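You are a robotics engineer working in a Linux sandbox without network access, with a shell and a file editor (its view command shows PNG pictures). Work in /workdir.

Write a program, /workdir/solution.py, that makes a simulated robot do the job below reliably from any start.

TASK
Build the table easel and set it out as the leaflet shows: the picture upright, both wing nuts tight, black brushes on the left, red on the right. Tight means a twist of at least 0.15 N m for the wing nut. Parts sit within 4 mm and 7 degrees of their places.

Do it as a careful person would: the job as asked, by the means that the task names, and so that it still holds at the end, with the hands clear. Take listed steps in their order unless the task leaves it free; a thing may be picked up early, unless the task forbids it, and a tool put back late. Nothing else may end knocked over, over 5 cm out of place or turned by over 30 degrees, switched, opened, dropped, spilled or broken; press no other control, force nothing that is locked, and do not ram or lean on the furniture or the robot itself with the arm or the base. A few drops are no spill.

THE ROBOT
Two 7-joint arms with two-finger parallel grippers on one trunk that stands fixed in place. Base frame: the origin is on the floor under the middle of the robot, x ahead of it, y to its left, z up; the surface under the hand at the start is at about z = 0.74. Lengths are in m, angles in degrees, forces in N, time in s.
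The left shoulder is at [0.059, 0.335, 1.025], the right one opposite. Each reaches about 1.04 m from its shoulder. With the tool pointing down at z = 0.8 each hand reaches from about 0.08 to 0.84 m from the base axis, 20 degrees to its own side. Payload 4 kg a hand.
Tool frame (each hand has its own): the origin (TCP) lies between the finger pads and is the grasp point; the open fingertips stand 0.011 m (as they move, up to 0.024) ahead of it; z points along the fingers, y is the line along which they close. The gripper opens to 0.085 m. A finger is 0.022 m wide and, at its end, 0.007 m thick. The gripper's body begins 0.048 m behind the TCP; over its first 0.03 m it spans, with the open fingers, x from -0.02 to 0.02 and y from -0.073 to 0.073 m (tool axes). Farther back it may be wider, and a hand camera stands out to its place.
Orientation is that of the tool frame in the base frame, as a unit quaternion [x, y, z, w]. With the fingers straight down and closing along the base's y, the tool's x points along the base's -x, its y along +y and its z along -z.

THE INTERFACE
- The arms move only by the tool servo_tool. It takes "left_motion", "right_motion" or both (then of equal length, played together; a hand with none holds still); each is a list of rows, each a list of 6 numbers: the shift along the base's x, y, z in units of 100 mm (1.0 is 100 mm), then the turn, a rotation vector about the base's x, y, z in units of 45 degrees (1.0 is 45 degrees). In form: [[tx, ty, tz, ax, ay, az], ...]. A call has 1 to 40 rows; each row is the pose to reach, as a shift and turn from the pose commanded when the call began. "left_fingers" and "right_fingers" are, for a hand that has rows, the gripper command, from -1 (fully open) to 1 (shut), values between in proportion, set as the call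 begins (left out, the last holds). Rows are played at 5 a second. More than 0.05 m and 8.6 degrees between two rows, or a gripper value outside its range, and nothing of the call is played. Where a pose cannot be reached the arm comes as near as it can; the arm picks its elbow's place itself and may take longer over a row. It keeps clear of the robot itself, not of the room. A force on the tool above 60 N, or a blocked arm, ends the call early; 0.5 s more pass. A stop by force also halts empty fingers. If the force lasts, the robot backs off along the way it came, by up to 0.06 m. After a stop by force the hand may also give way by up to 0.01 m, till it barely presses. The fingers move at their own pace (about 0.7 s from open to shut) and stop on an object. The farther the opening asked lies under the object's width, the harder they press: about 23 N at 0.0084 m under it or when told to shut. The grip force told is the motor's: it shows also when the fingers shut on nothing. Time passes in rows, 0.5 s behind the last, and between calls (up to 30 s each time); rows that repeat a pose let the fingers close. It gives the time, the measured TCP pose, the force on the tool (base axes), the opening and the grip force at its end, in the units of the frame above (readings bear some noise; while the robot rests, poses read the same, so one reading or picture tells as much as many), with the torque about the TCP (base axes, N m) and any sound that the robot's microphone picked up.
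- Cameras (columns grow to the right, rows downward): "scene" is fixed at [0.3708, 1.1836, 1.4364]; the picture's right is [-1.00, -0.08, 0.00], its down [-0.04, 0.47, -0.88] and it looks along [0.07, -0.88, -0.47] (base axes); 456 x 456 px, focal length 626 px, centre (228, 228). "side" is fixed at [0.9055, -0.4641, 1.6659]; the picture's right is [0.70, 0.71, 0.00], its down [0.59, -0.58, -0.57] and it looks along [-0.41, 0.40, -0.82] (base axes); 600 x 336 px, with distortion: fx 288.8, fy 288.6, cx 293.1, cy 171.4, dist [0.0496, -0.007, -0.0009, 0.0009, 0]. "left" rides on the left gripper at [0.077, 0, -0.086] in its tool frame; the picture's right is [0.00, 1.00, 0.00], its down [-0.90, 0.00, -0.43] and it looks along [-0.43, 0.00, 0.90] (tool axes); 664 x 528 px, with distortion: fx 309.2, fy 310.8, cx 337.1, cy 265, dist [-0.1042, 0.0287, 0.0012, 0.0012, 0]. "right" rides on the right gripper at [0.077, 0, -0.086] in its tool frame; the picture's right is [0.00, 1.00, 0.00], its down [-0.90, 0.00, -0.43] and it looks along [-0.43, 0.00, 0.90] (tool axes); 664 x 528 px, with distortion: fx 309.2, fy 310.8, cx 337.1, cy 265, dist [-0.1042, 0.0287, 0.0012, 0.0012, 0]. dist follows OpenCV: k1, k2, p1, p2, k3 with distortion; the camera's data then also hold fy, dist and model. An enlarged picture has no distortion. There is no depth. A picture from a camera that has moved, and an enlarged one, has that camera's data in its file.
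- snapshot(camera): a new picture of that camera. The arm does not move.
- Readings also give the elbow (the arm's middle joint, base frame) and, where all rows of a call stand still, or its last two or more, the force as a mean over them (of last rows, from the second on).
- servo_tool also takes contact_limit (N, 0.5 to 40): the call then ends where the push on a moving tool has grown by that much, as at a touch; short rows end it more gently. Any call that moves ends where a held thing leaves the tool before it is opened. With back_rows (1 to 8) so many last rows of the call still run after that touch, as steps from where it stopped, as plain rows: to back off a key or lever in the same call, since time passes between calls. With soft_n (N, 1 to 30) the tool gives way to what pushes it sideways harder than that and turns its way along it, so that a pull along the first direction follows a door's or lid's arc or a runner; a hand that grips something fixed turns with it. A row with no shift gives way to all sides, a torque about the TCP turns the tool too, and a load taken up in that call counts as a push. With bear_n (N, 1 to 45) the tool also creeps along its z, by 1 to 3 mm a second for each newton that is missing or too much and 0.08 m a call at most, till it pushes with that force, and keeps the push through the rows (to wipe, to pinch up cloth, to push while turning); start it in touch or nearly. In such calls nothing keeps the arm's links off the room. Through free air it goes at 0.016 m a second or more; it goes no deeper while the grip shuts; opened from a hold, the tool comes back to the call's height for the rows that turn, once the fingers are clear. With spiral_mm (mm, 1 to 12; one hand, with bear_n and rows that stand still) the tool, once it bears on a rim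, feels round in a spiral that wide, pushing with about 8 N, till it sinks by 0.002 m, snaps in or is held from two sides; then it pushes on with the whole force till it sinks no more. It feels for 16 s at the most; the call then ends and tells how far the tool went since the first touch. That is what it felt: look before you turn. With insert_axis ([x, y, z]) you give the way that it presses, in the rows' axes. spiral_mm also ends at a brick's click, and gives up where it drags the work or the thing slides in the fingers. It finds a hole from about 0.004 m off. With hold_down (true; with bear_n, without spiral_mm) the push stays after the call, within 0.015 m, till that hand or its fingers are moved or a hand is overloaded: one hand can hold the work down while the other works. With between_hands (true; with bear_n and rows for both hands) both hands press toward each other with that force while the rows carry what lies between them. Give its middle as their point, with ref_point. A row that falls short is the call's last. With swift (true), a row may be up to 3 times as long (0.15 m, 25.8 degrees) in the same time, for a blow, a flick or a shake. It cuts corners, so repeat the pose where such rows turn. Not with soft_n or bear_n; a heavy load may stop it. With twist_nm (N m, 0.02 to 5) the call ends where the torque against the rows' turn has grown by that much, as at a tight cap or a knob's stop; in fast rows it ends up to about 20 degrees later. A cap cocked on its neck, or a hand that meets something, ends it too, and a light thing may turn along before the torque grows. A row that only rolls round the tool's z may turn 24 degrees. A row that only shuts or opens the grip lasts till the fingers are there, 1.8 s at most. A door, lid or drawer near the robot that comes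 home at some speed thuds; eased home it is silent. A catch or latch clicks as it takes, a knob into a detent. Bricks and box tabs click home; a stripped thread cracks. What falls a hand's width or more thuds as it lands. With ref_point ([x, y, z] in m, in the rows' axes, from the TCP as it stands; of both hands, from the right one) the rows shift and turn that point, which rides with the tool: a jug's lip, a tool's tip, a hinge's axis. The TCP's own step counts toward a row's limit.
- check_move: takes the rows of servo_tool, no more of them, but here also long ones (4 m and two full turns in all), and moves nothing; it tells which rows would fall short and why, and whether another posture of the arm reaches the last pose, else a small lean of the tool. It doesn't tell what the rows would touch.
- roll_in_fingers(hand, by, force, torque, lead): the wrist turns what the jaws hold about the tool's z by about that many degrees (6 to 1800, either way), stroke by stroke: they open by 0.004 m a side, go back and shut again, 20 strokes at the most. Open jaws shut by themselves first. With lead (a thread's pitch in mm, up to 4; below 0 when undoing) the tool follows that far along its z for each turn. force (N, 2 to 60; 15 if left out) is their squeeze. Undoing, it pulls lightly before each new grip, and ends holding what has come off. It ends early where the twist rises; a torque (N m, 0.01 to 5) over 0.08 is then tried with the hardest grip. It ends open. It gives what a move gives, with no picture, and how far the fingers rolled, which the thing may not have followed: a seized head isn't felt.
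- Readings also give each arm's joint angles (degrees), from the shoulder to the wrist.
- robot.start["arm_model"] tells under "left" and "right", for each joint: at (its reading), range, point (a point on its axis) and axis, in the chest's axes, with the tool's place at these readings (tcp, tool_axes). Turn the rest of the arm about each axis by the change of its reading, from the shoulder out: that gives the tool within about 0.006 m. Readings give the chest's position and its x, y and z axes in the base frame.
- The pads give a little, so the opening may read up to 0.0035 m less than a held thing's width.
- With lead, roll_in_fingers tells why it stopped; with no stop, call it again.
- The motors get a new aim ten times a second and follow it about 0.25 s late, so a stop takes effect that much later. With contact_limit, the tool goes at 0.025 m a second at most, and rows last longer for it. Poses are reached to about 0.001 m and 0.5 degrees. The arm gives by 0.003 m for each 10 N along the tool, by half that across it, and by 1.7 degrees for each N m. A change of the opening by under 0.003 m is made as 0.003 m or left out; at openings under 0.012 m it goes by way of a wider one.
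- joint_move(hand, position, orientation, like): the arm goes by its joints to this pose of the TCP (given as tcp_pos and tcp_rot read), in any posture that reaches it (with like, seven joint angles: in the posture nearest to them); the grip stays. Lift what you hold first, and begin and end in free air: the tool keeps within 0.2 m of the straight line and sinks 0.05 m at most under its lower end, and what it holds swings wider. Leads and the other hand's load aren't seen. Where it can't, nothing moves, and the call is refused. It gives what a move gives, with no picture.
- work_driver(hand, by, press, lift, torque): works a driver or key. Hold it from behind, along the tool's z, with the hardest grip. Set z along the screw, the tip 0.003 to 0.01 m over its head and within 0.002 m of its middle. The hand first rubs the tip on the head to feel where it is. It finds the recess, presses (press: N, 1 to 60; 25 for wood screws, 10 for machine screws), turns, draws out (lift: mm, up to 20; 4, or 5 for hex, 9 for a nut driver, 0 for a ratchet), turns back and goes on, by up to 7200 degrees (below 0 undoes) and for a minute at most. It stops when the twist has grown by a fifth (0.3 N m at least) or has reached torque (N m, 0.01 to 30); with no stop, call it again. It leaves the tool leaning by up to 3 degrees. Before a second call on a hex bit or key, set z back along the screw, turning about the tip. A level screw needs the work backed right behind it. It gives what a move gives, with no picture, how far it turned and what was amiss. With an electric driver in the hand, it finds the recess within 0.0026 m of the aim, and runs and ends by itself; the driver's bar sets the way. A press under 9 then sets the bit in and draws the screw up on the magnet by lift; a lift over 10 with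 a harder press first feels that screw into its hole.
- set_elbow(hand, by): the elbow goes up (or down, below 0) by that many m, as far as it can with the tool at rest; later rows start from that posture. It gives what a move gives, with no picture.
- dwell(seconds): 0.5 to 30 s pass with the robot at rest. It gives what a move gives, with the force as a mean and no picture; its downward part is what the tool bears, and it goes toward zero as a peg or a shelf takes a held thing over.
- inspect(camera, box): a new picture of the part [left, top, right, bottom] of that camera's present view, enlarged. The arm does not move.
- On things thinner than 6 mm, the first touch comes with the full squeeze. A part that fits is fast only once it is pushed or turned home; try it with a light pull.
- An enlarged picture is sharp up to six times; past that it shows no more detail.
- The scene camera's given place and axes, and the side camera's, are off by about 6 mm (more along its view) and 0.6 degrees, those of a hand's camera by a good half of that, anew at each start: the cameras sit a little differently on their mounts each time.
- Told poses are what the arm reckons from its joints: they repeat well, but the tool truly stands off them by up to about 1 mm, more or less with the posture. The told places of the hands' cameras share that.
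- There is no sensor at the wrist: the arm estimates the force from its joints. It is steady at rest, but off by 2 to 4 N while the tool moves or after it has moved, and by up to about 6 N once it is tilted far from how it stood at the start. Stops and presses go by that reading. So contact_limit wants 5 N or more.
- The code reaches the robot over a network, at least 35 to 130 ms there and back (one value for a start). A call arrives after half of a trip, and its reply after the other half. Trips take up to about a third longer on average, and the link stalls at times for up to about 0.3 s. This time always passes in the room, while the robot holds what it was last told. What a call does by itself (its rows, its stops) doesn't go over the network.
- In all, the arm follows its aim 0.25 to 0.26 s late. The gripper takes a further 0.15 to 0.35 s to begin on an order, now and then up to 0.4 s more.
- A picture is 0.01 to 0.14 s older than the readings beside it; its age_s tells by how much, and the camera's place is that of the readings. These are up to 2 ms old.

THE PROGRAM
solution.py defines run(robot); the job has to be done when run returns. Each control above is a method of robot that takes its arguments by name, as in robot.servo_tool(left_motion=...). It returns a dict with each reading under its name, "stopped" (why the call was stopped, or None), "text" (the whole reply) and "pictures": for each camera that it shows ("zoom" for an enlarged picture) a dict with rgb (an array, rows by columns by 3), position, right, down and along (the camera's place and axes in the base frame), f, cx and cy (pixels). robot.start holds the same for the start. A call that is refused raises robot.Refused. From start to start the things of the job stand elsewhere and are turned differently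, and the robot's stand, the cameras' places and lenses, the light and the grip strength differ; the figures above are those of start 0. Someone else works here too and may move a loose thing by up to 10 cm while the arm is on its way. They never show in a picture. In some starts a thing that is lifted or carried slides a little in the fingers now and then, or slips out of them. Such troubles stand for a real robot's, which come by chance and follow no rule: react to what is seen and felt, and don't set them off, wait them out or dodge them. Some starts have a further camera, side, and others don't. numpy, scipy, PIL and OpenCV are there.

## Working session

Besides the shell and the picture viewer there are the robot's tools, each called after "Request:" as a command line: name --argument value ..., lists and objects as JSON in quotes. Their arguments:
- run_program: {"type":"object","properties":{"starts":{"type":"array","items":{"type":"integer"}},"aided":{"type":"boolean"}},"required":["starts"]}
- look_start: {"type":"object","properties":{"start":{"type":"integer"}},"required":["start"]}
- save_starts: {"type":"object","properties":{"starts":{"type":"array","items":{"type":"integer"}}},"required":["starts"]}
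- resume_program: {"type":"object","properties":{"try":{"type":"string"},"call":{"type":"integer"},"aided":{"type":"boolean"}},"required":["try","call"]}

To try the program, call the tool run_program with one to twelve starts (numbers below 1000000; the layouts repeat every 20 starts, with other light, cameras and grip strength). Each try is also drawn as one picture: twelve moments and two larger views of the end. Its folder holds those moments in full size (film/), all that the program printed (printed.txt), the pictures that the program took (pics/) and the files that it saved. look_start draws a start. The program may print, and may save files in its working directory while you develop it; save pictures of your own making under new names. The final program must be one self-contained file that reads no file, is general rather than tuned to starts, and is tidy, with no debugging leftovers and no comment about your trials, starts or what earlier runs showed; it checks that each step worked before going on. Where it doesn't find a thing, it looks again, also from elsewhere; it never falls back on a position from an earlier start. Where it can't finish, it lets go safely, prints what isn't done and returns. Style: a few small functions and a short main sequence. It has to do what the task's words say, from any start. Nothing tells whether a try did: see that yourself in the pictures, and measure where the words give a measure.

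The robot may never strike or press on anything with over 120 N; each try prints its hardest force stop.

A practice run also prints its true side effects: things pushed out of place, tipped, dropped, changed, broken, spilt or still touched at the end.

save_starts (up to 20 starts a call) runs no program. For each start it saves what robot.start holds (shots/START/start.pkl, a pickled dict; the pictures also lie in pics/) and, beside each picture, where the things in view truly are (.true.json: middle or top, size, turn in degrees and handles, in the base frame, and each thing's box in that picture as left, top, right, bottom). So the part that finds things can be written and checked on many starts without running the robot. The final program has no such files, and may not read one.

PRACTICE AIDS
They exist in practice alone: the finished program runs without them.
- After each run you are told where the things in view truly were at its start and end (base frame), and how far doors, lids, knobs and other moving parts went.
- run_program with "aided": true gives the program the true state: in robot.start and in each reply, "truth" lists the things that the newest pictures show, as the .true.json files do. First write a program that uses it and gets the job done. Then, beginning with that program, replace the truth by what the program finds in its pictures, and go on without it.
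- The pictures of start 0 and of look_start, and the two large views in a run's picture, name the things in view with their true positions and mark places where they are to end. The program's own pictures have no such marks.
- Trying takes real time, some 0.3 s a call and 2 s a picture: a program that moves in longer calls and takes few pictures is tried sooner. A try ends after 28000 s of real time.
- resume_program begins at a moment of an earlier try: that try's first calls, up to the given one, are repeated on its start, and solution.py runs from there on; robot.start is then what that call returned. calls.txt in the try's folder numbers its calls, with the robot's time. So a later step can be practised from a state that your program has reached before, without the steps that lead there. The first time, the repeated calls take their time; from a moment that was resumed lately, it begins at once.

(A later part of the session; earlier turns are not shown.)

```bash
cd /workdir && cat dev/i_handling.py dev/j_nuts.py dev/k_job.py
```

```text
# ----------------------------------------------------------------------------------------------
# Taking a part and putting it in its seat
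# ----------------------------------------------------------------------------------------------
PECKS = 1.3 * np.array([(0, 0), (1, 0), (-1, 0), (0, 0), (0, 1), (0, -1), (2, 0), (-2, 0), (1, 1), (0, 0), (-1, -1), (1, -1),
                        (-1, 1), (0, 2), (0, -2), (0, 0), (3, 0), (-3, 0)])     # in mm: along the line of sight, and across it


def touch_floor(hand, pose):
    """Lowers the fingertips till the floor holds them back. Gives the pose at the height where it does."""
    for depth in (4, 5.5, 7, 8.5):
        hand.go(moved(pose, -depth * MM * Z), step=1.5 * MM)
        if hand.felt[2, 3] - hand.pose[2, 3] > 1.6 * MM:
            break
    trace('floor', depth, (place_of(hand.felt) - place_of(pose)) * 1000, hand.force)
    return moved(pose, (hand.felt[2, 3] - pose[2, 3]) * Z)


def take(hand, part, grip, then):
    """Takes the part with that grip and lifts it, if it can in a posture that serves for the poses in then too."""
    hand.other.park()
    hand.fingers(grip.open)
    ready, *later = taking(part, grip)
    hand.mind_surroundings()
    alone, both = (hand.chain.effort([ready, *later, *more], hand.joints) for more in ([], then))
    part.failed.append(grip.pose)
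    hand.travel(ready, later + then * bool(both < alone + 3))
    view = hand.look(np.r_[corners_of(part.boxes), around(shift(*part.middle), 0.02)])
    if see_lying(hand.bench, part, view) - CHANCE.get(part.kind, 0) < SURE - 0.04:
        raise Lost(part)
    part.lay = part.pose
    ready, taken, lifted = taking(part, grip)
    hand.aim(taken @ shift(z=-0.03))
    if hand.creep(taken @ at(z=-3 * grip.grounded), taken[:3, 2], 0.005, 8) > 2.5 * MM:
        raise Trouble(f'the fingers met something on the way to the {part.kind}')
    if grip.grounded:
        taken = touch_floor(hand, taken)
        hand.go(taken)
    hand.fingers(0)
    trace('gripped', hand.opening * 1000, grip.width * 1000, hand.force)
    if not (3 * MM if grip.blind else grip.width - 3.5 * MM) < hand.opening < grip.width + 2.5 * MM:
        hand.fingers(max(grip.open, hand.opening + 0.006))
        raise Lost(part)
    off = inv(hand.felt) @ taken
    hand.pick_up(part, shift(*place_of(off) * (1, 0, 1)) @ ry(turn_of(off)[1]) @ inv(grip.pose))
    hand.go(lifted, step=0.008)
    height = corners_of(part.boxes)[:, 2].min()
    see_held(hand)
    part.failed.pop()
    if corners_of(part.boxes)[:, 2].min() < height - 5 * MM:
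        hand.go(moved(lifted, (height - corners_of(part.boxes)[:, 2].min()) * Z), step=0.008)


def push(bench, part):
    """Slides a part that cannot be taken where it lies."""
    _, hand, opening, poses, after = plan_push(bench, part)
    if not hand:
        raise Lost(part)
    hand.other.park()
    hand.fingers(opening)
    hand.travel(poses[0], poses[1:])
    if hand.creep(poses[1], poses[1][:3, 2], 0.005, 8) < 4 * MM:
        hand.go(*poses[2:], step=0.005, contact_limit=12)
        part.pose = part.lay = hand.felt @ inv(poses[-1]) @ after
        hand.go(moved(hand.felt, place_of(poses[-2]) - place_of(poses[-1])))
    hand.back_off(0.04)
    raise Lost(part)


def bring(hand, goal):
    """Takes the load toward its goal and stops in free air; by a new way if it has slid."""
    for _ in range(3):
        poses = placing(goal, hand.grip)
        hand.travel(poses[0], poses[1:], short=True)
        if not see_held(hand):
            return
    raise Trouble(f'the {hand.load.kind} keeps sliding')


def step_aside(hand, mouth, distance):
    """Takes the load a step aside, to where the camera sees the most of what lies round the mouth of its seat."""
    gap, things, shape = hand.gap_finder(), hand.bench.screens(*hand.bench.built), shape_of(hand.bench.built, mouth, 2 * distance)
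    carried = np.concatenate([gripper_boxes(round(hand.opening, 3))[:11], hand.hold @ hand.load.shape.boxes])
    least = min(gap(hand.pose) - MM, 0.008)

    def merit(pose):
        hand.lens.told = pose @ CAMERA
        seen = len(hand.lens.contour(shape, mouth, np.concatenate([things, pose @ carried]))[0])
        return seen / np.linalg.norm(place_of(hand.lens.told) - place_of(mouth)) ** 2

    steps = [moved(hand.pose, distance * rz(hand.yaw + angle)[:3, 0] + 0.012 * Z) for angle in range(0, 360, 45)]
    for pose in sorted(steps, key=merit, reverse=True):
        if all(gap(other) > least for other in line(hand.pose, pose, 0.008)) and hand.chain.track(hand.joints, [pose])[1][0] < np.inf:
            trace('aside', place_of(inv(hand.pose) @ pose) * 1000)
            return hand.go(pose, step=0.012)


def line_up(hand, seat, turned):
    """Finds the seat from where the load hovers and from a step aside, and brings the load up to it. Gives its goal."""
    bench, how = hand.bench, HANDLING[hand.load.kind]
    goal = how.goal(seat_of(bench, seat), turned)
    hover, mouth = placing(goal, hand.grip)[0], goal.short(goal.depth)
    hand.go(hover, step=0.012)
    views = [hand.look_past_load()]
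    step_aside(hand, mouth, how.peek)
    see_held(hand)
    views.append(hand.look_past_load(np.r_[corners_of(mouth @ hand.load.shape.boxes), around(mouth, 1.25 * how.peek)]))
    if see_easel(bench, *views) < 0.4:
        raise Trouble('the easel is not where it was')
    see_group(bench, views, bench.built, mouth, (0.5, 0.5, 0.5, 0.04, 0.04, 0.3), radius=0.085)
    if hand.load.kind in ON_STUD:
        see_stud(bench, views[1], seat)
    goal = how.goal(seat_of(bench, seat), turned)
    hand.go(placing(goal, hand.grip)[0], step=0.012)
    hand.go(goal.short(goal.depth + 6 * MM) @ inv(hand.hold), step=0.006)
    trace('lined', inv(mouth) @ goal.short(goal.depth))
    return goal


def way_left(hand, goal):
    return (place_of(goal.pose) - place_of(hand.load.pose)) @ goal.way


def feed(hand, goal, short, step, limit):
    """Moves the load toward its goal till that much is left or it is held up. Gives the way that is left."""
    left = short + hand.creep(goal.short(short) @ inv(hand.hold), goal.way, step, limit)
    trace('feed', left * 1000, inv(goal.pose) @ hand.load.pose)
    return left


def feel_stud(hand, goal):
    """Touches the screw's tip with the rim of the load, and corrects the goal along the line of sight."""
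    aside = copy.copy(goal)
    aside.pose = goal.pose @ at(y=4.7)
    hand.go(aside.short(goal.depth + 4 * MM) @ inv(hand.hold), step=0.002)
    higher = feed(hand, aside, goal.depth - 7 * MM, 0.7 * MM, 6) - goal.depth
    hand.go(aside.short(goal.depth + higher + 3 * MM) @ inv(hand.hold), step=0.002)
    sight = place_of(hand.felt @ CAMERA) - place_of(goal.short(goal.depth))
    trace('tip', higher * 1000)
    if higher > -5 * MM:
        goal.pose = moved(goal.pose, -sight * higher / (sight @ goal.way))


def shove(hand, pose, way, limit):
    """Pushes the tool along the way to the pose with up to limit N, making up for the arm's give. Then it eases off."""
    calm, trim = hand.force, np.zeros(3)
    give = hand.chain.give(hand.joints, way)
    for _ in range(40):
        error = place_of(pose) - place_of(hand.felt)
        left, push = error @ way, (calm - hand.force) @ way
        if left < 0.3 * MM or push > limit:
            break
        trim += 0.3 * (error - left * way)
        ahead = (place_of(hand.pose) - place_of(pose)) @ way + min(left + 1.5 * MM, 3 * MM)
        if hand.go(moved(pose, ahead * way + trim + (give - (give @ way) * way) * (push + 2) * (push > 1.5)), step=2 * MM):
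            raise Trouble('the push was stopped')
    trace('shove', left * 1000, push, (error - left * way) * 1000, calm - hand.force - push * way)
    hand.go(hand.felt, step=3 * MM)
    return left


def has_entered(hand, goal):
    """Tries the mouth of the seat with the load."""
    if hand.load.kind == 'peg':
        left = shove(hand, goal.short(13 * MM) @ inv(hand.hold), goal.way, 18)
        see_held(hand)
        return left < 3 * MM and way_left(hand, goal) < 18 * MM
    inside = max(goal.depth - 11 * MM, goal.drop)
    feed(hand, goal, inside, 0.7 * MM, 6)
    if hand.load.kind not in ON_STUD:
        see_held(hand)
    return way_left(hand, goal) < inside + 2.5 * MM and apart(goal.pose, hand.load.pose)[1] < 2.5


def enter(hand, seat, turned):
    """Gets the load into the mouth of its seat, pecking round where it should be if need be. Gives its goal."""
    for count, peck in enumerate(PECKS):
        if count % 6 == 3 and hand.load.kind in ('ledge', 'clamp bar', 'head rail'):
            look_across(hand.other)
        if count % 3 == 0:
            seen = line_up(hand, seat, turned)
            if hand.load.kind in ON_STUD:
                feel_stud(hand, seen)
            aside = unit(np.cross(seen.way, place_of(seen.short(seen.depth)) - place_of(hand.felt @ CAMERA)))
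        goal = copy.copy(seen)
        goal.pose = moved(seen.pose, peck @ [np.cross(aside, seen.way), aside] * MM)
        hand.aim(goal.short(goal.depth + 3 * MM) @ inv(hand.hold))
        trace('peck', count)
        if has_entered(hand, goal):
            return goal
        hand.go(moved(hand.felt, (way_left(hand, goal) - goal.depth - 4 * MM) * goal.way), step=0.003)
    raise Trouble(f'the {hand.load.kind} did not enter its seat')


def slide_home(hand, goal):
    """Takes a load that has entered its seat the rest of the way, a piece at a time, and keeps it straight."""
    for _ in range(7):
        if way_left(hand, goal) < goal.drop + 7 * MM:
            return feed(hand, goal, goal.drop or -3 * MM, 0.7 * MM, 5)
        feed(hand, goal, max(way_left(hand, goal) - 0.045, goal.drop + 4 * MM), 3 * MM, 8)
        see_held(hand)
    raise Trouble(f'the {hand.load.kind} stuck on its way')


def press_peg_home(hand, seat):
    """Pushes on the peg's head with the leading edge of the shut fingertips, till it meets the upright."""
    home = seat_of(hand.bench, seat)
    way, slant = home[:3, 0], shift(*carry(home, -0.016 * X) - place_of(hand.pose)) @ hand.pose
    pushing = slant @ at(11, 0, -finger_tip(0) + 1)
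    hand.go(moved(hand.pose, -0.02 * way), step=0.008)
    hand.go(moved(pushing, -0.027 * way), step=0.008)
    hand.fingers(0)
    for limit in (25, 38):
        if shove(hand, moved(pushing, 6 * MM * way), way, limit) < 6.5 * MM:
            break
    hand.go(moved(hand.pose, -0.008 * way))
    hand.fingers(0.03)


def hold_upright(hand, busy):
    """Takes an upright by its screw and presses it down, so that the base cannot slide. Gives the upright."""
    hand.fingers(0.024)
    hand.mind_surroundings()
    for cost, upright, grip in ways_to_hold(hand, busy, 100)[:6]:
        route = hand.best_route(upright.pose @ at(z=55) @ grip, [upright.pose @ grip])
        if route:
            break
    else:
        trace('hold', hand.side, np.inf)
        raise Trouble('there is no room to hold the easel')
    trace('hold', hand.side, cost, upright.seat[1, 3], grip)
    hand.drive(*route)
    see_easel(hand.bench, hand.look())
    hand.go(upright.pose @ at(z=30) @ grip, upright.pose @ at(z=4) @ grip, step=0.008)
    hand.fingers(0)
    hand.follow([hand.pose] * 8, bear_n=34, hold_down=True, insert_axis=(-upright.pose[:3, 2]).tolist())
    trace('holding', hand.opening * 1000, hand.force, inv(upright.pose) @ hand.felt @ inv(grip))
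    return upright


def leave_upright(hand, upright):
    """Takes the spring out of the arm before the fingers open, lest they plunge, and lifts them off the screw."""
    up = upright.pose[:3, 2]
    for _ in range(8):
        if hand.force @ up > 4:
            hand.go(moved(hand.pose, max(2, 0.4 * hand.force @ up) * MM * up))
    trace('unloaded', hand.force @ up, inv(upright.pose) @ hand.felt)
    hand.pose = hand.felt
    hand.fingers(0.032)
    hand.go(moved(hand.pose, 0.055 * up), step=0.01)
    hand.settle()


def seat_peg(hand, seat, turned):
    """Sets the peg into its hole and presses it home, while the other hand holds the easel."""
    upright = hold_upright(hand.other, placing(HANDLING['peg'].goal(seat_of(hand.bench, seat), turned), hand.grip))
    try:
        enter(hand, seat, turned)
        hand.let_go()
        press_peg_home(hand, seat)
    finally:
        leave_upright(hand.other, upright)


def put_in(hand, seat, turned):
    """Takes the load to its seat and leaves it there. If that does not work, it draws the load back."""
    bench, part, how = hand.bench, hand.load, HANDLING[hand.load.kind]
    hand.misses += 1
    bring(hand, how.goal(seat_of(bench, seat), turned))
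    if see_easel(bench, hand.look_past_load()) < 0.4:
        find_easel(hand)
        bring(hand, how.goal(seat_of(bench, seat), turned))
    goal = how.goal(seat_of(bench, seat), turned)
    hand.go(placing(goal, hand.grip)[0], step=0.015)
    checkpoint(hand.bench, 'hover ' + part.kind)
    try:
        if part.kind == 'nut':
            start_thread(hand, enter(hand, seat, turned))
        elif part.kind == 'peg':
            seat_peg(hand, seat, turned)
        else:
            slide_home(hand, enter(hand, seat, turned))
            hand.let_go()
    except Trouble:
        if hand.load:
            back = max(0, goal.depth + goal.hover - way_left(hand, goal))
            hand.go(moved(hand.felt, -back * goal.way), step=0.004, contact_limit=15)
        raise
    hand.back_off(0.04)
    part.seat = seat
    if part.kind != 'nut':
        part.pose = seat_of(bench, seat) @ (np.eye(4) if part.kind == 'picture' else turned)


def set_down(hand, goal):
    """Leaves the load at a free place."""
    part = hand.load
    bring(hand, goal)
    hand.go(placing(goal, hand.grip)[0], step=0.015)
    feed(hand, goal, 0, 2 * MM, 5)
    hand.let_go()
    hand.back_off(0.04)
    part.pose = part.lay = goal.pose if goal.turned is None else goal.turned
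    part.failed = []


# ----------------------------------------------------------------------------------------------
# Screwing a wing nut on
# ----------------------------------------------------------------------------------------------
FORK = 0.017        # the opening with which the fingers straddle the nut loosely
WIDE = 0.042        # the opening with which they pass round its wings
SWEEP = 270         # how far the wrist may turn in one stroke
SLACK = 29          # how far the wings lag behind the fork
TIGHT = 0.4         # by how many N m the twist's reading, which is good to 0.1, has to grow


class Fork:
    """The fingers about the axis of a nut, leaning if need be. Angles count clockwise, from 0 to SWEEP."""

    def __init__(self, hand, nut, lean, start):
        self.hand, self.nut, self.lean = hand, nut, lean
        self.frame = nut.pose @ rz(-start)

    def pose(self, angle, rise=0.0):
        """The tool's pose at an angle, with the fingertips as low as the washer allows, or that many mm higher."""
        middle = carry(self.nut.pose, 0.011 * Z)
        frame = shift(*middle - place_of(self.frame)) @ self.frame @ rz(-angle) @ pointing(90, 0)
        frame = shift(*middle) @ turn(self.lean) @ shift(*-middle) @ frame
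        axis = self.nut.pose[:3, 2] @ frame[:3, :3]
        ahead = (10 - np.abs(axis[:2]) @ (11, 14)) / -axis[2]
        return moved(frame @ at(z=ahead - finger_tip(FORK)), rise * MM * self.nut.pose[:3, 2])

    def sweep(self):
        return [self.pose(0, 45)] + [self.pose(angle) for angle in np.linspace(0, SWEEP, 5)]

    @property
    def angle(self):
        """The angle that the tool has."""
        return wrap(turn_of(inv(self.pose(SWEEP / 2)) @ self.hand.felt)[2]) + SWEEP / 2

    @property
    def wings(self):
        """The least angle at which the fingers lie along the wings."""
        return -yaw_of(inv(self.frame) @ self.nut.pose) % 180

    def turn_to(self, angle, step, rise=0.0, **options):
        angles = np.linspace(self.angle, angle, int(abs(angle - self.angle) / step) + 2)
        return self.hand.follow([self.pose(angle, rise) for angle in angles], **options)

    def straddle(self, opening):
        """Turns the open fingers back to the wings and closes them to that opening."""
        self.turn_to(self.wings, 20, 3)
        self.hand.go(self.pose(self.wings))
        self.hand.fingers(opening)

    def drove_to(self, angle):
        """Notes that the wings have been turned to that angle. The thread's pitch is 1 mm."""
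        by = max(0.0, angle - self.wings)
        self.nut.pose = self.nut.pose @ rz(-by) @ at(z=-by / 360)


def start_thread(hand, goal):
    """Turns the nut, which is on the tip of its screw, under a light push, and lets it go."""
    poses = [goal.short(goal.drop - MM) @ rz(-angle) @ hand.grip.pose for angle in range(0, goal.twist + 1, 6)]
    hand.follow(poses, twist_nm=0.6)
    hand.go(hand.felt)
    hand.load = None
    hand.fingers(WIDE)


def see_nut(hand, nut, earlier=None):
    """Corrects the pose of a nut on its screw, along it only with an earlier view. Gives the angle that it lagged by."""
    views = [hand.look(around(nut.pose, 0.03))] + [earlier] * bool(earlier)
    changes = grid((4, 1), (4, 1), (6, 3) if earlier else None, None, None, (90, 7.5))
    pose, support = relocate(views, nut.shape, nut.pose, (1.5, 1.5, 3 * bool(earlier), 0.1, 0.1, 6), changes)
    trace('  nut', inv(nut.pose) @ pose, support)
    if support < 0.45:
        raise Lost(nut) if earlier else Trouble('the nut is not where it should be')
    lag, nut.pose = yaw_of(inv(nut.pose) @ pose), pose
    return abs(lag)


def set_fork(bench, nut, handy):
    """Brings the hand that can best turn the nut over it, leaning toward its shoulder as far as it must."""
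    options = []
    for hand in bench.hands.values():
        hand.chain.avoid, hand.chain.tops = hand.other.chain.column, bench.tops()
        axis = unit(np.cross(nut.pose[:3, 2], hand.chain.points[1] - place_of(nut.pose)))
        for lean in range(0, 25, 4):
            forks = [Fork(hand, nut, lean * axis, start) for start in range(0, 360, 45)]
            options += [(hand.chain.effort(fork.sweep(), hand.joints) + lean / 10 + (hand is not handy), fork) for fork in forks]
            if min(cost for cost, _ in options) < lean / 10 + 2:
                break
    cost, fork = min(options, key=lambda option: option[0])
    trace('fork', cost, fork.hand.side, np.linalg.norm(fork.lean))
    if not np.isfinite(cost):
        raise Trouble('the nut is out of reach')
    fork.hand.other.park()
    fork.hand.fingers(WIDE)
    fork.hand.travel(fork.sweep()[0], fork.sweep()[1:])
    see_easel(bench, fork.hand.look())
    first = fork.hand.look(around(nut.pose, 0.03))
    fork.turn_to(120, 8, 45)
    see_nut(fork.hand, nut, first)
    fork.hand.go(fork.pose(120), step=0.006)
    return fork


def stroke(fork):
    """Spins the nut with the fingers loosely astride it. Tells whether it stopped following them."""
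    hand = fork.hand
    fork.straddle(FORK)
    width, prised = hand.opening, False
    for angle in np.linspace(fork.wings, SWEEP, int((SWEEP - fork.wings) / 30) + 2)[1:]:
        fork.turn_to(angle, 16)
        prised = hand.opening > width + 1.5 * MM
        if prised:
            break
    trace('stroke', prised and 'prised', fork.angle - fork.wings, width * 1000, hand.opening * 1000)
    fork.drove_to(fork.angle - SLACK)
    hand.fingers(WIDE)
    return see_nut(hand, fork.nut) > 25 or prised


def tighten(fork):
    """Shuts the fingers on the nut and turns till the twist is high or prises them open. Tells whether it did."""
    hand = fork.hand
    fork.straddle(0)
    calm, width, twists, tight = hand.torque, hand.opening, [0.0], False
    for angle in np.arange(5, 86, 5):
        hand.follow([fork.pose(fork.wings + angle)])
        twists.append((calm - hand.torque) @ hand.felt[:3, 2])
        trace('    twist', angle, twists[-1], hand.opening * 1000, hand.force)
        tight = 12 * MM < width < 20 * MM and (min(twists[-2:]) > TIGHT or twists[-1] > 1.6 * TIGHT or hand.opening > width + 3 * MM)
        if tight or (angle > 50 and max(twists[-2:]) < 0.2):
            break
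    trace('tighten', tight, fork.angle - fork.wings, np.array(twists[-3:]), width * 1000, hand.opening * 1000)
    fork.drove_to(fork.angle - SLACK * tight)
    hand.fingers(WIDE)
    return tight


def run_down(bench, nut, handy):
    """Spins a nut that has caught its thread down its screw, stroke by stroke, and tightens it on its washer."""
    fork = set_fork(bench, nut, handy)
    for _ in range(24):
        if stroke(fork) and tighten(fork) and (inv(seat_of(bench, nut.seat)) @ nut.pose)[2, 3] < 3.5 * MM:
            return fork.hand.back_off(0.04)
    raise Trouble('the nut did not get tight')


# ----------------------------------------------------------------------------------------------
# The job
# ----------------------------------------------------------------------------------------------
PATIENCE = 45       # how many moves a step may take

# The leaflet's steps: the kind of part, its colour, and its seat in the base's frame.
STEPS = [
    ('upright', None, FOOT @ at(0, -60)), ('upright', None, FOOT @ at(0, 60)),
    ('peg', None, FOOT @ at(-9, 60, 50)), ('peg', None, FOOT @ at(-9, -60, 50)),
    ('ledge', None, FOOT @ at(-7, 0, 57)), ('picture', None, FOOT @ at(-15.5, 0, 73)),
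    ('clamp bar', None, FOOT @ at(-7, 0, 178)), ('head rail', None, FOOT @ at(0, 0, 205)),
    ('washer', None, FOOT @ at(0, 60, 215)), ('washer', None, FOOT @ at(0, -60, 215)),
    ('nut', None, FOOT @ at(0, 60, 217)), ('nut', None, FOOT @ at(0, -60, 217)),
    ('palette', None, at(-64.2, 0, 18.4)), ('pot', None, at(-62.2, 112.2, 18.4)), ('pot', None, at(-62.2, -112.2, 18.4)),
    ('brush', 'black', at(72, 128.2, 18.4)), ('brush', 'black', at(18, 128.2, 18.4)),
    ('brush', 'red', at(72, -128.2, 18.4)), ('brush', 'red', at(18, -128.2, 18.4)),
]


def loose_parts(bench, kind, colour):
    """The parts of that kind that are still to be built in. If none is known, one is searched for."""
    parts = [part for part in bench.all(kind) if part.seat is None and part.colour == colour]
    if not parts:
        near = bench.all('small tray')[0] if kind in LOOSE else bench.base
        parts = [Part(kind, find(bench, kind, place_of(near.pose), bench.strays))]
        parts[0].colour = colour
        bench.add(parts[0])
    return parts


def refind(bench, part, seat):
    """Looks for a part that slipped or has been moved: in its seat, where it lay, and then round where it was last."""
    last, part.fast = part.middle, False
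    bench.parts.append(part)
    if seat is not None:
        home = seat_of(bench, seat)
        if np.linalg.norm(np.cross(place_of(part.pose) - place_of(home), home[:3, :3] @ HANDLING[part.kind].way)) < 0.012:
            part.pose, part.seat = home @ at(z=4 * (part.kind == 'nut')), seat
            if is_at_seat(bench, part):
                return
    part.pose, part.seat = part.lay, None
    if np.linalg.norm((part.middle - last)[:2]) < 0.06 and see_lying(bench, part, view_of(bench, part)) > PLAIN:
        return
    bench.parts.remove(part)
    near = np.array([*last[:2], TABLE])
    pose, support = examine(bench, part.kind, shift(*near)) if FOOTPRINTS[part.kind][1] < 100 else (None, 0)
    part.pose = part.lay = pose if support > PLAIN else find(bench, part.kind, near)
    part.failed = []
    bench.add(part)


def in_the_way(bench, part, seat):
    """A loose pot or nut without which the part could go to the seat, or None."""
    for other in [other for other in bench.parts if other.kind in LOOSE and other.seat is None and other is not part]:
        bench.parts.remove(other)
        hand = plan_seat(bench, part, seat_of(bench, seat))[1]
        bench.parts.append(other)
        if hand:
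            return other
    return None


def set_aside(bench, part, seat, holder):
    """Sets a part down elsewhere: if it is wanted for a seat, in a handier way for that."""
    _, hand, grip, goal = plan_rest(bench, part, seat if seat is None else seat_of(bench, seat), holder)
    if not (hand or holder):
        return push(bench, part)
    if not hand:
        _, hand, grip, goal = plan_release(bench, holder)
    if not hand:
        raise Trouble(f'there is no place within reach for the {part.kind}')
    if not holder:
        take(hand, part, grip, placing(goal, grip))
    set_down(hand, goal)
    checkpoint(bench, 'set down ' + part.kind)


def move_part(bench, parts, seat, holder):
    """Puts one of the parts in the seat or, if no grip serves for that, sets it or what hinders it aside."""
    plans = [(plan_seat(bench, part, seat_of(bench, seat), holder), part) for part in parts]
    (_, hand, grip, goal), part = min(plans, key=lambda option: option[0][0])
    if hand and not (holder and holder.misses > 1):
        if not holder:
            take(hand, part, grip, placing(goal, grip))
        return put_in(hand, seat, goal.turned)
    hindrance = None if holder else in_the_way(bench, part, seat)
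    return set_aside(bench, hindrance, None, None) if hindrance else set_aside(bench, part, seat, holder)


def make_fast(bench, part):
    """Tightens a nut. Any other part is checked by eye, from where the hand is and, in doubt, from two sides."""
    hand = min(bench.hands.values(), key=lambda hand: np.linalg.norm(place_of(hand.felt) - part.middle))
    if part.kind == 'nut':
        run_down(bench, part, hand)
    elif not (plainly_sits(bench, part, hand.look()) or is_at_seat(bench, part)):
        raise Lost(part)
    part.fast = part.seat is not None
    checkpoint(bench, 'done ' + part.kind)


def advance(bench, kind, colour, seat):
    """Does the next thing that one of the leaflet's steps needs."""
    holder = next((hand for hand in bench.hands.values() if hand.load), None)
    if holder:
        see_held(holder)
        if holder.load.kind == kind:
            move_part(bench, [holder.load], seat, holder)
        else:
            set_aside(bench, holder.load, None, holder)
    elif bench.lost:
        part = bench.lost.pop()
        refind(bench, part, seat if part.kind == kind else None)
    elif bench.seated(seat):
        make_fast(bench, bench.seated(seat))
    else:
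        move_part(bench, loose_parts(bench, kind, colour), seat, None)


def free_hands(bench):
    """After a trouble: draws the hands back from whatever they are near."""
    for hand in bench.hands.values():
        hand.pose = hand.felt
        if hand.gap_finder()(hand.pose) < ROOM - 5 * MM:
            if hand.load:
                hand.go(moved(hand.pose, 0.015 * Z), step=0.005, contact_limit=12)
            else:
                hand.fingers(max(hand.opening, 0.024))
                hand.back_off(0.04)


def is_done(bench, seat):
    return bool(bench.seated(seat)) and bench.seated(seat).fast


def do_step(bench, kind, colour, seat):
    """Works on one of the leaflet's steps till it is done."""
    troubles, shaken = [], False
    for _ in range(PATIENCE):
        if is_done(bench, seat):
            return
        try:
            if shaken:
                shaken = False
                free_hands(bench)
            advance(bench, kind, colour, seat)
        except Trouble as trouble:
            trace('TROUBLE', kind, trouble)
            troubles, shaken = troubles + [trouble], True
            if sum(isinstance(other, Missing) for other in troubles) > 2:
                raise
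            if isinstance(trouble, Lost) and trouble.part in bench.parts:
                bench.parts.remove(trouble.part)
                bench.lost.append(trouble.part)
            checkpoint(bench, 'trouble')
    raise troubles[-1] if troubles else Trouble(f'the {kind} could not be brought to its seat')


def look_over(bench):
    """Checks once more the parts that merely stand in their seats, and puts back any that has left it."""
    for kind, colour, seat in sorted(STEPS, key=lambda step: step[2][1, 3]):
        if kind in ('palette', 'pot', 'brush'):
            bench.seated(seat).fast = False
            do_step(bench, kind, colour, seat)
    picture = bench.all('picture')[0]
    picture.fast = is_at_seat(bench, picture)
    if not (picture.fast and picture.seat is not None):
        raise Trouble('the picture has shifted under the clamp bar')


def stand_clear(hand):
    """Sets down what the hand may still hold, and takes it away from the work."""
    for _ in range(3):
        try:
            free_hands(hand.bench)
            if hand.load:
                goal = plan(hand.bench, hand.load, rest_goals(hand.bench, hand.load), hand)[3] or plan_release(hand.bench, hand)[3]
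                set_down(hand, goal or Goal(moved(hand.load.pose, (TABLE - corners_of(hand.load.boxes)[:, 2].min()) * Z)))
            return hand.park()
        except Trouble as trouble:
            print(f'The {hand.side} hand: {trouble}.')


def run(robot):
    bench = Bench(robot)
    try:
        find_kit(bench)
        for step in STEPS:
            do_step(bench, *step)
        look_over(bench)
    except Trouble as trouble:
        print(f'Stopped: {trouble}. Not done:', ', '.join(kind for kind, _, seat in STEPS if not is_done(bench, seat)))
    for hand in bench.hands.values():
        stand_clear(hand)
```

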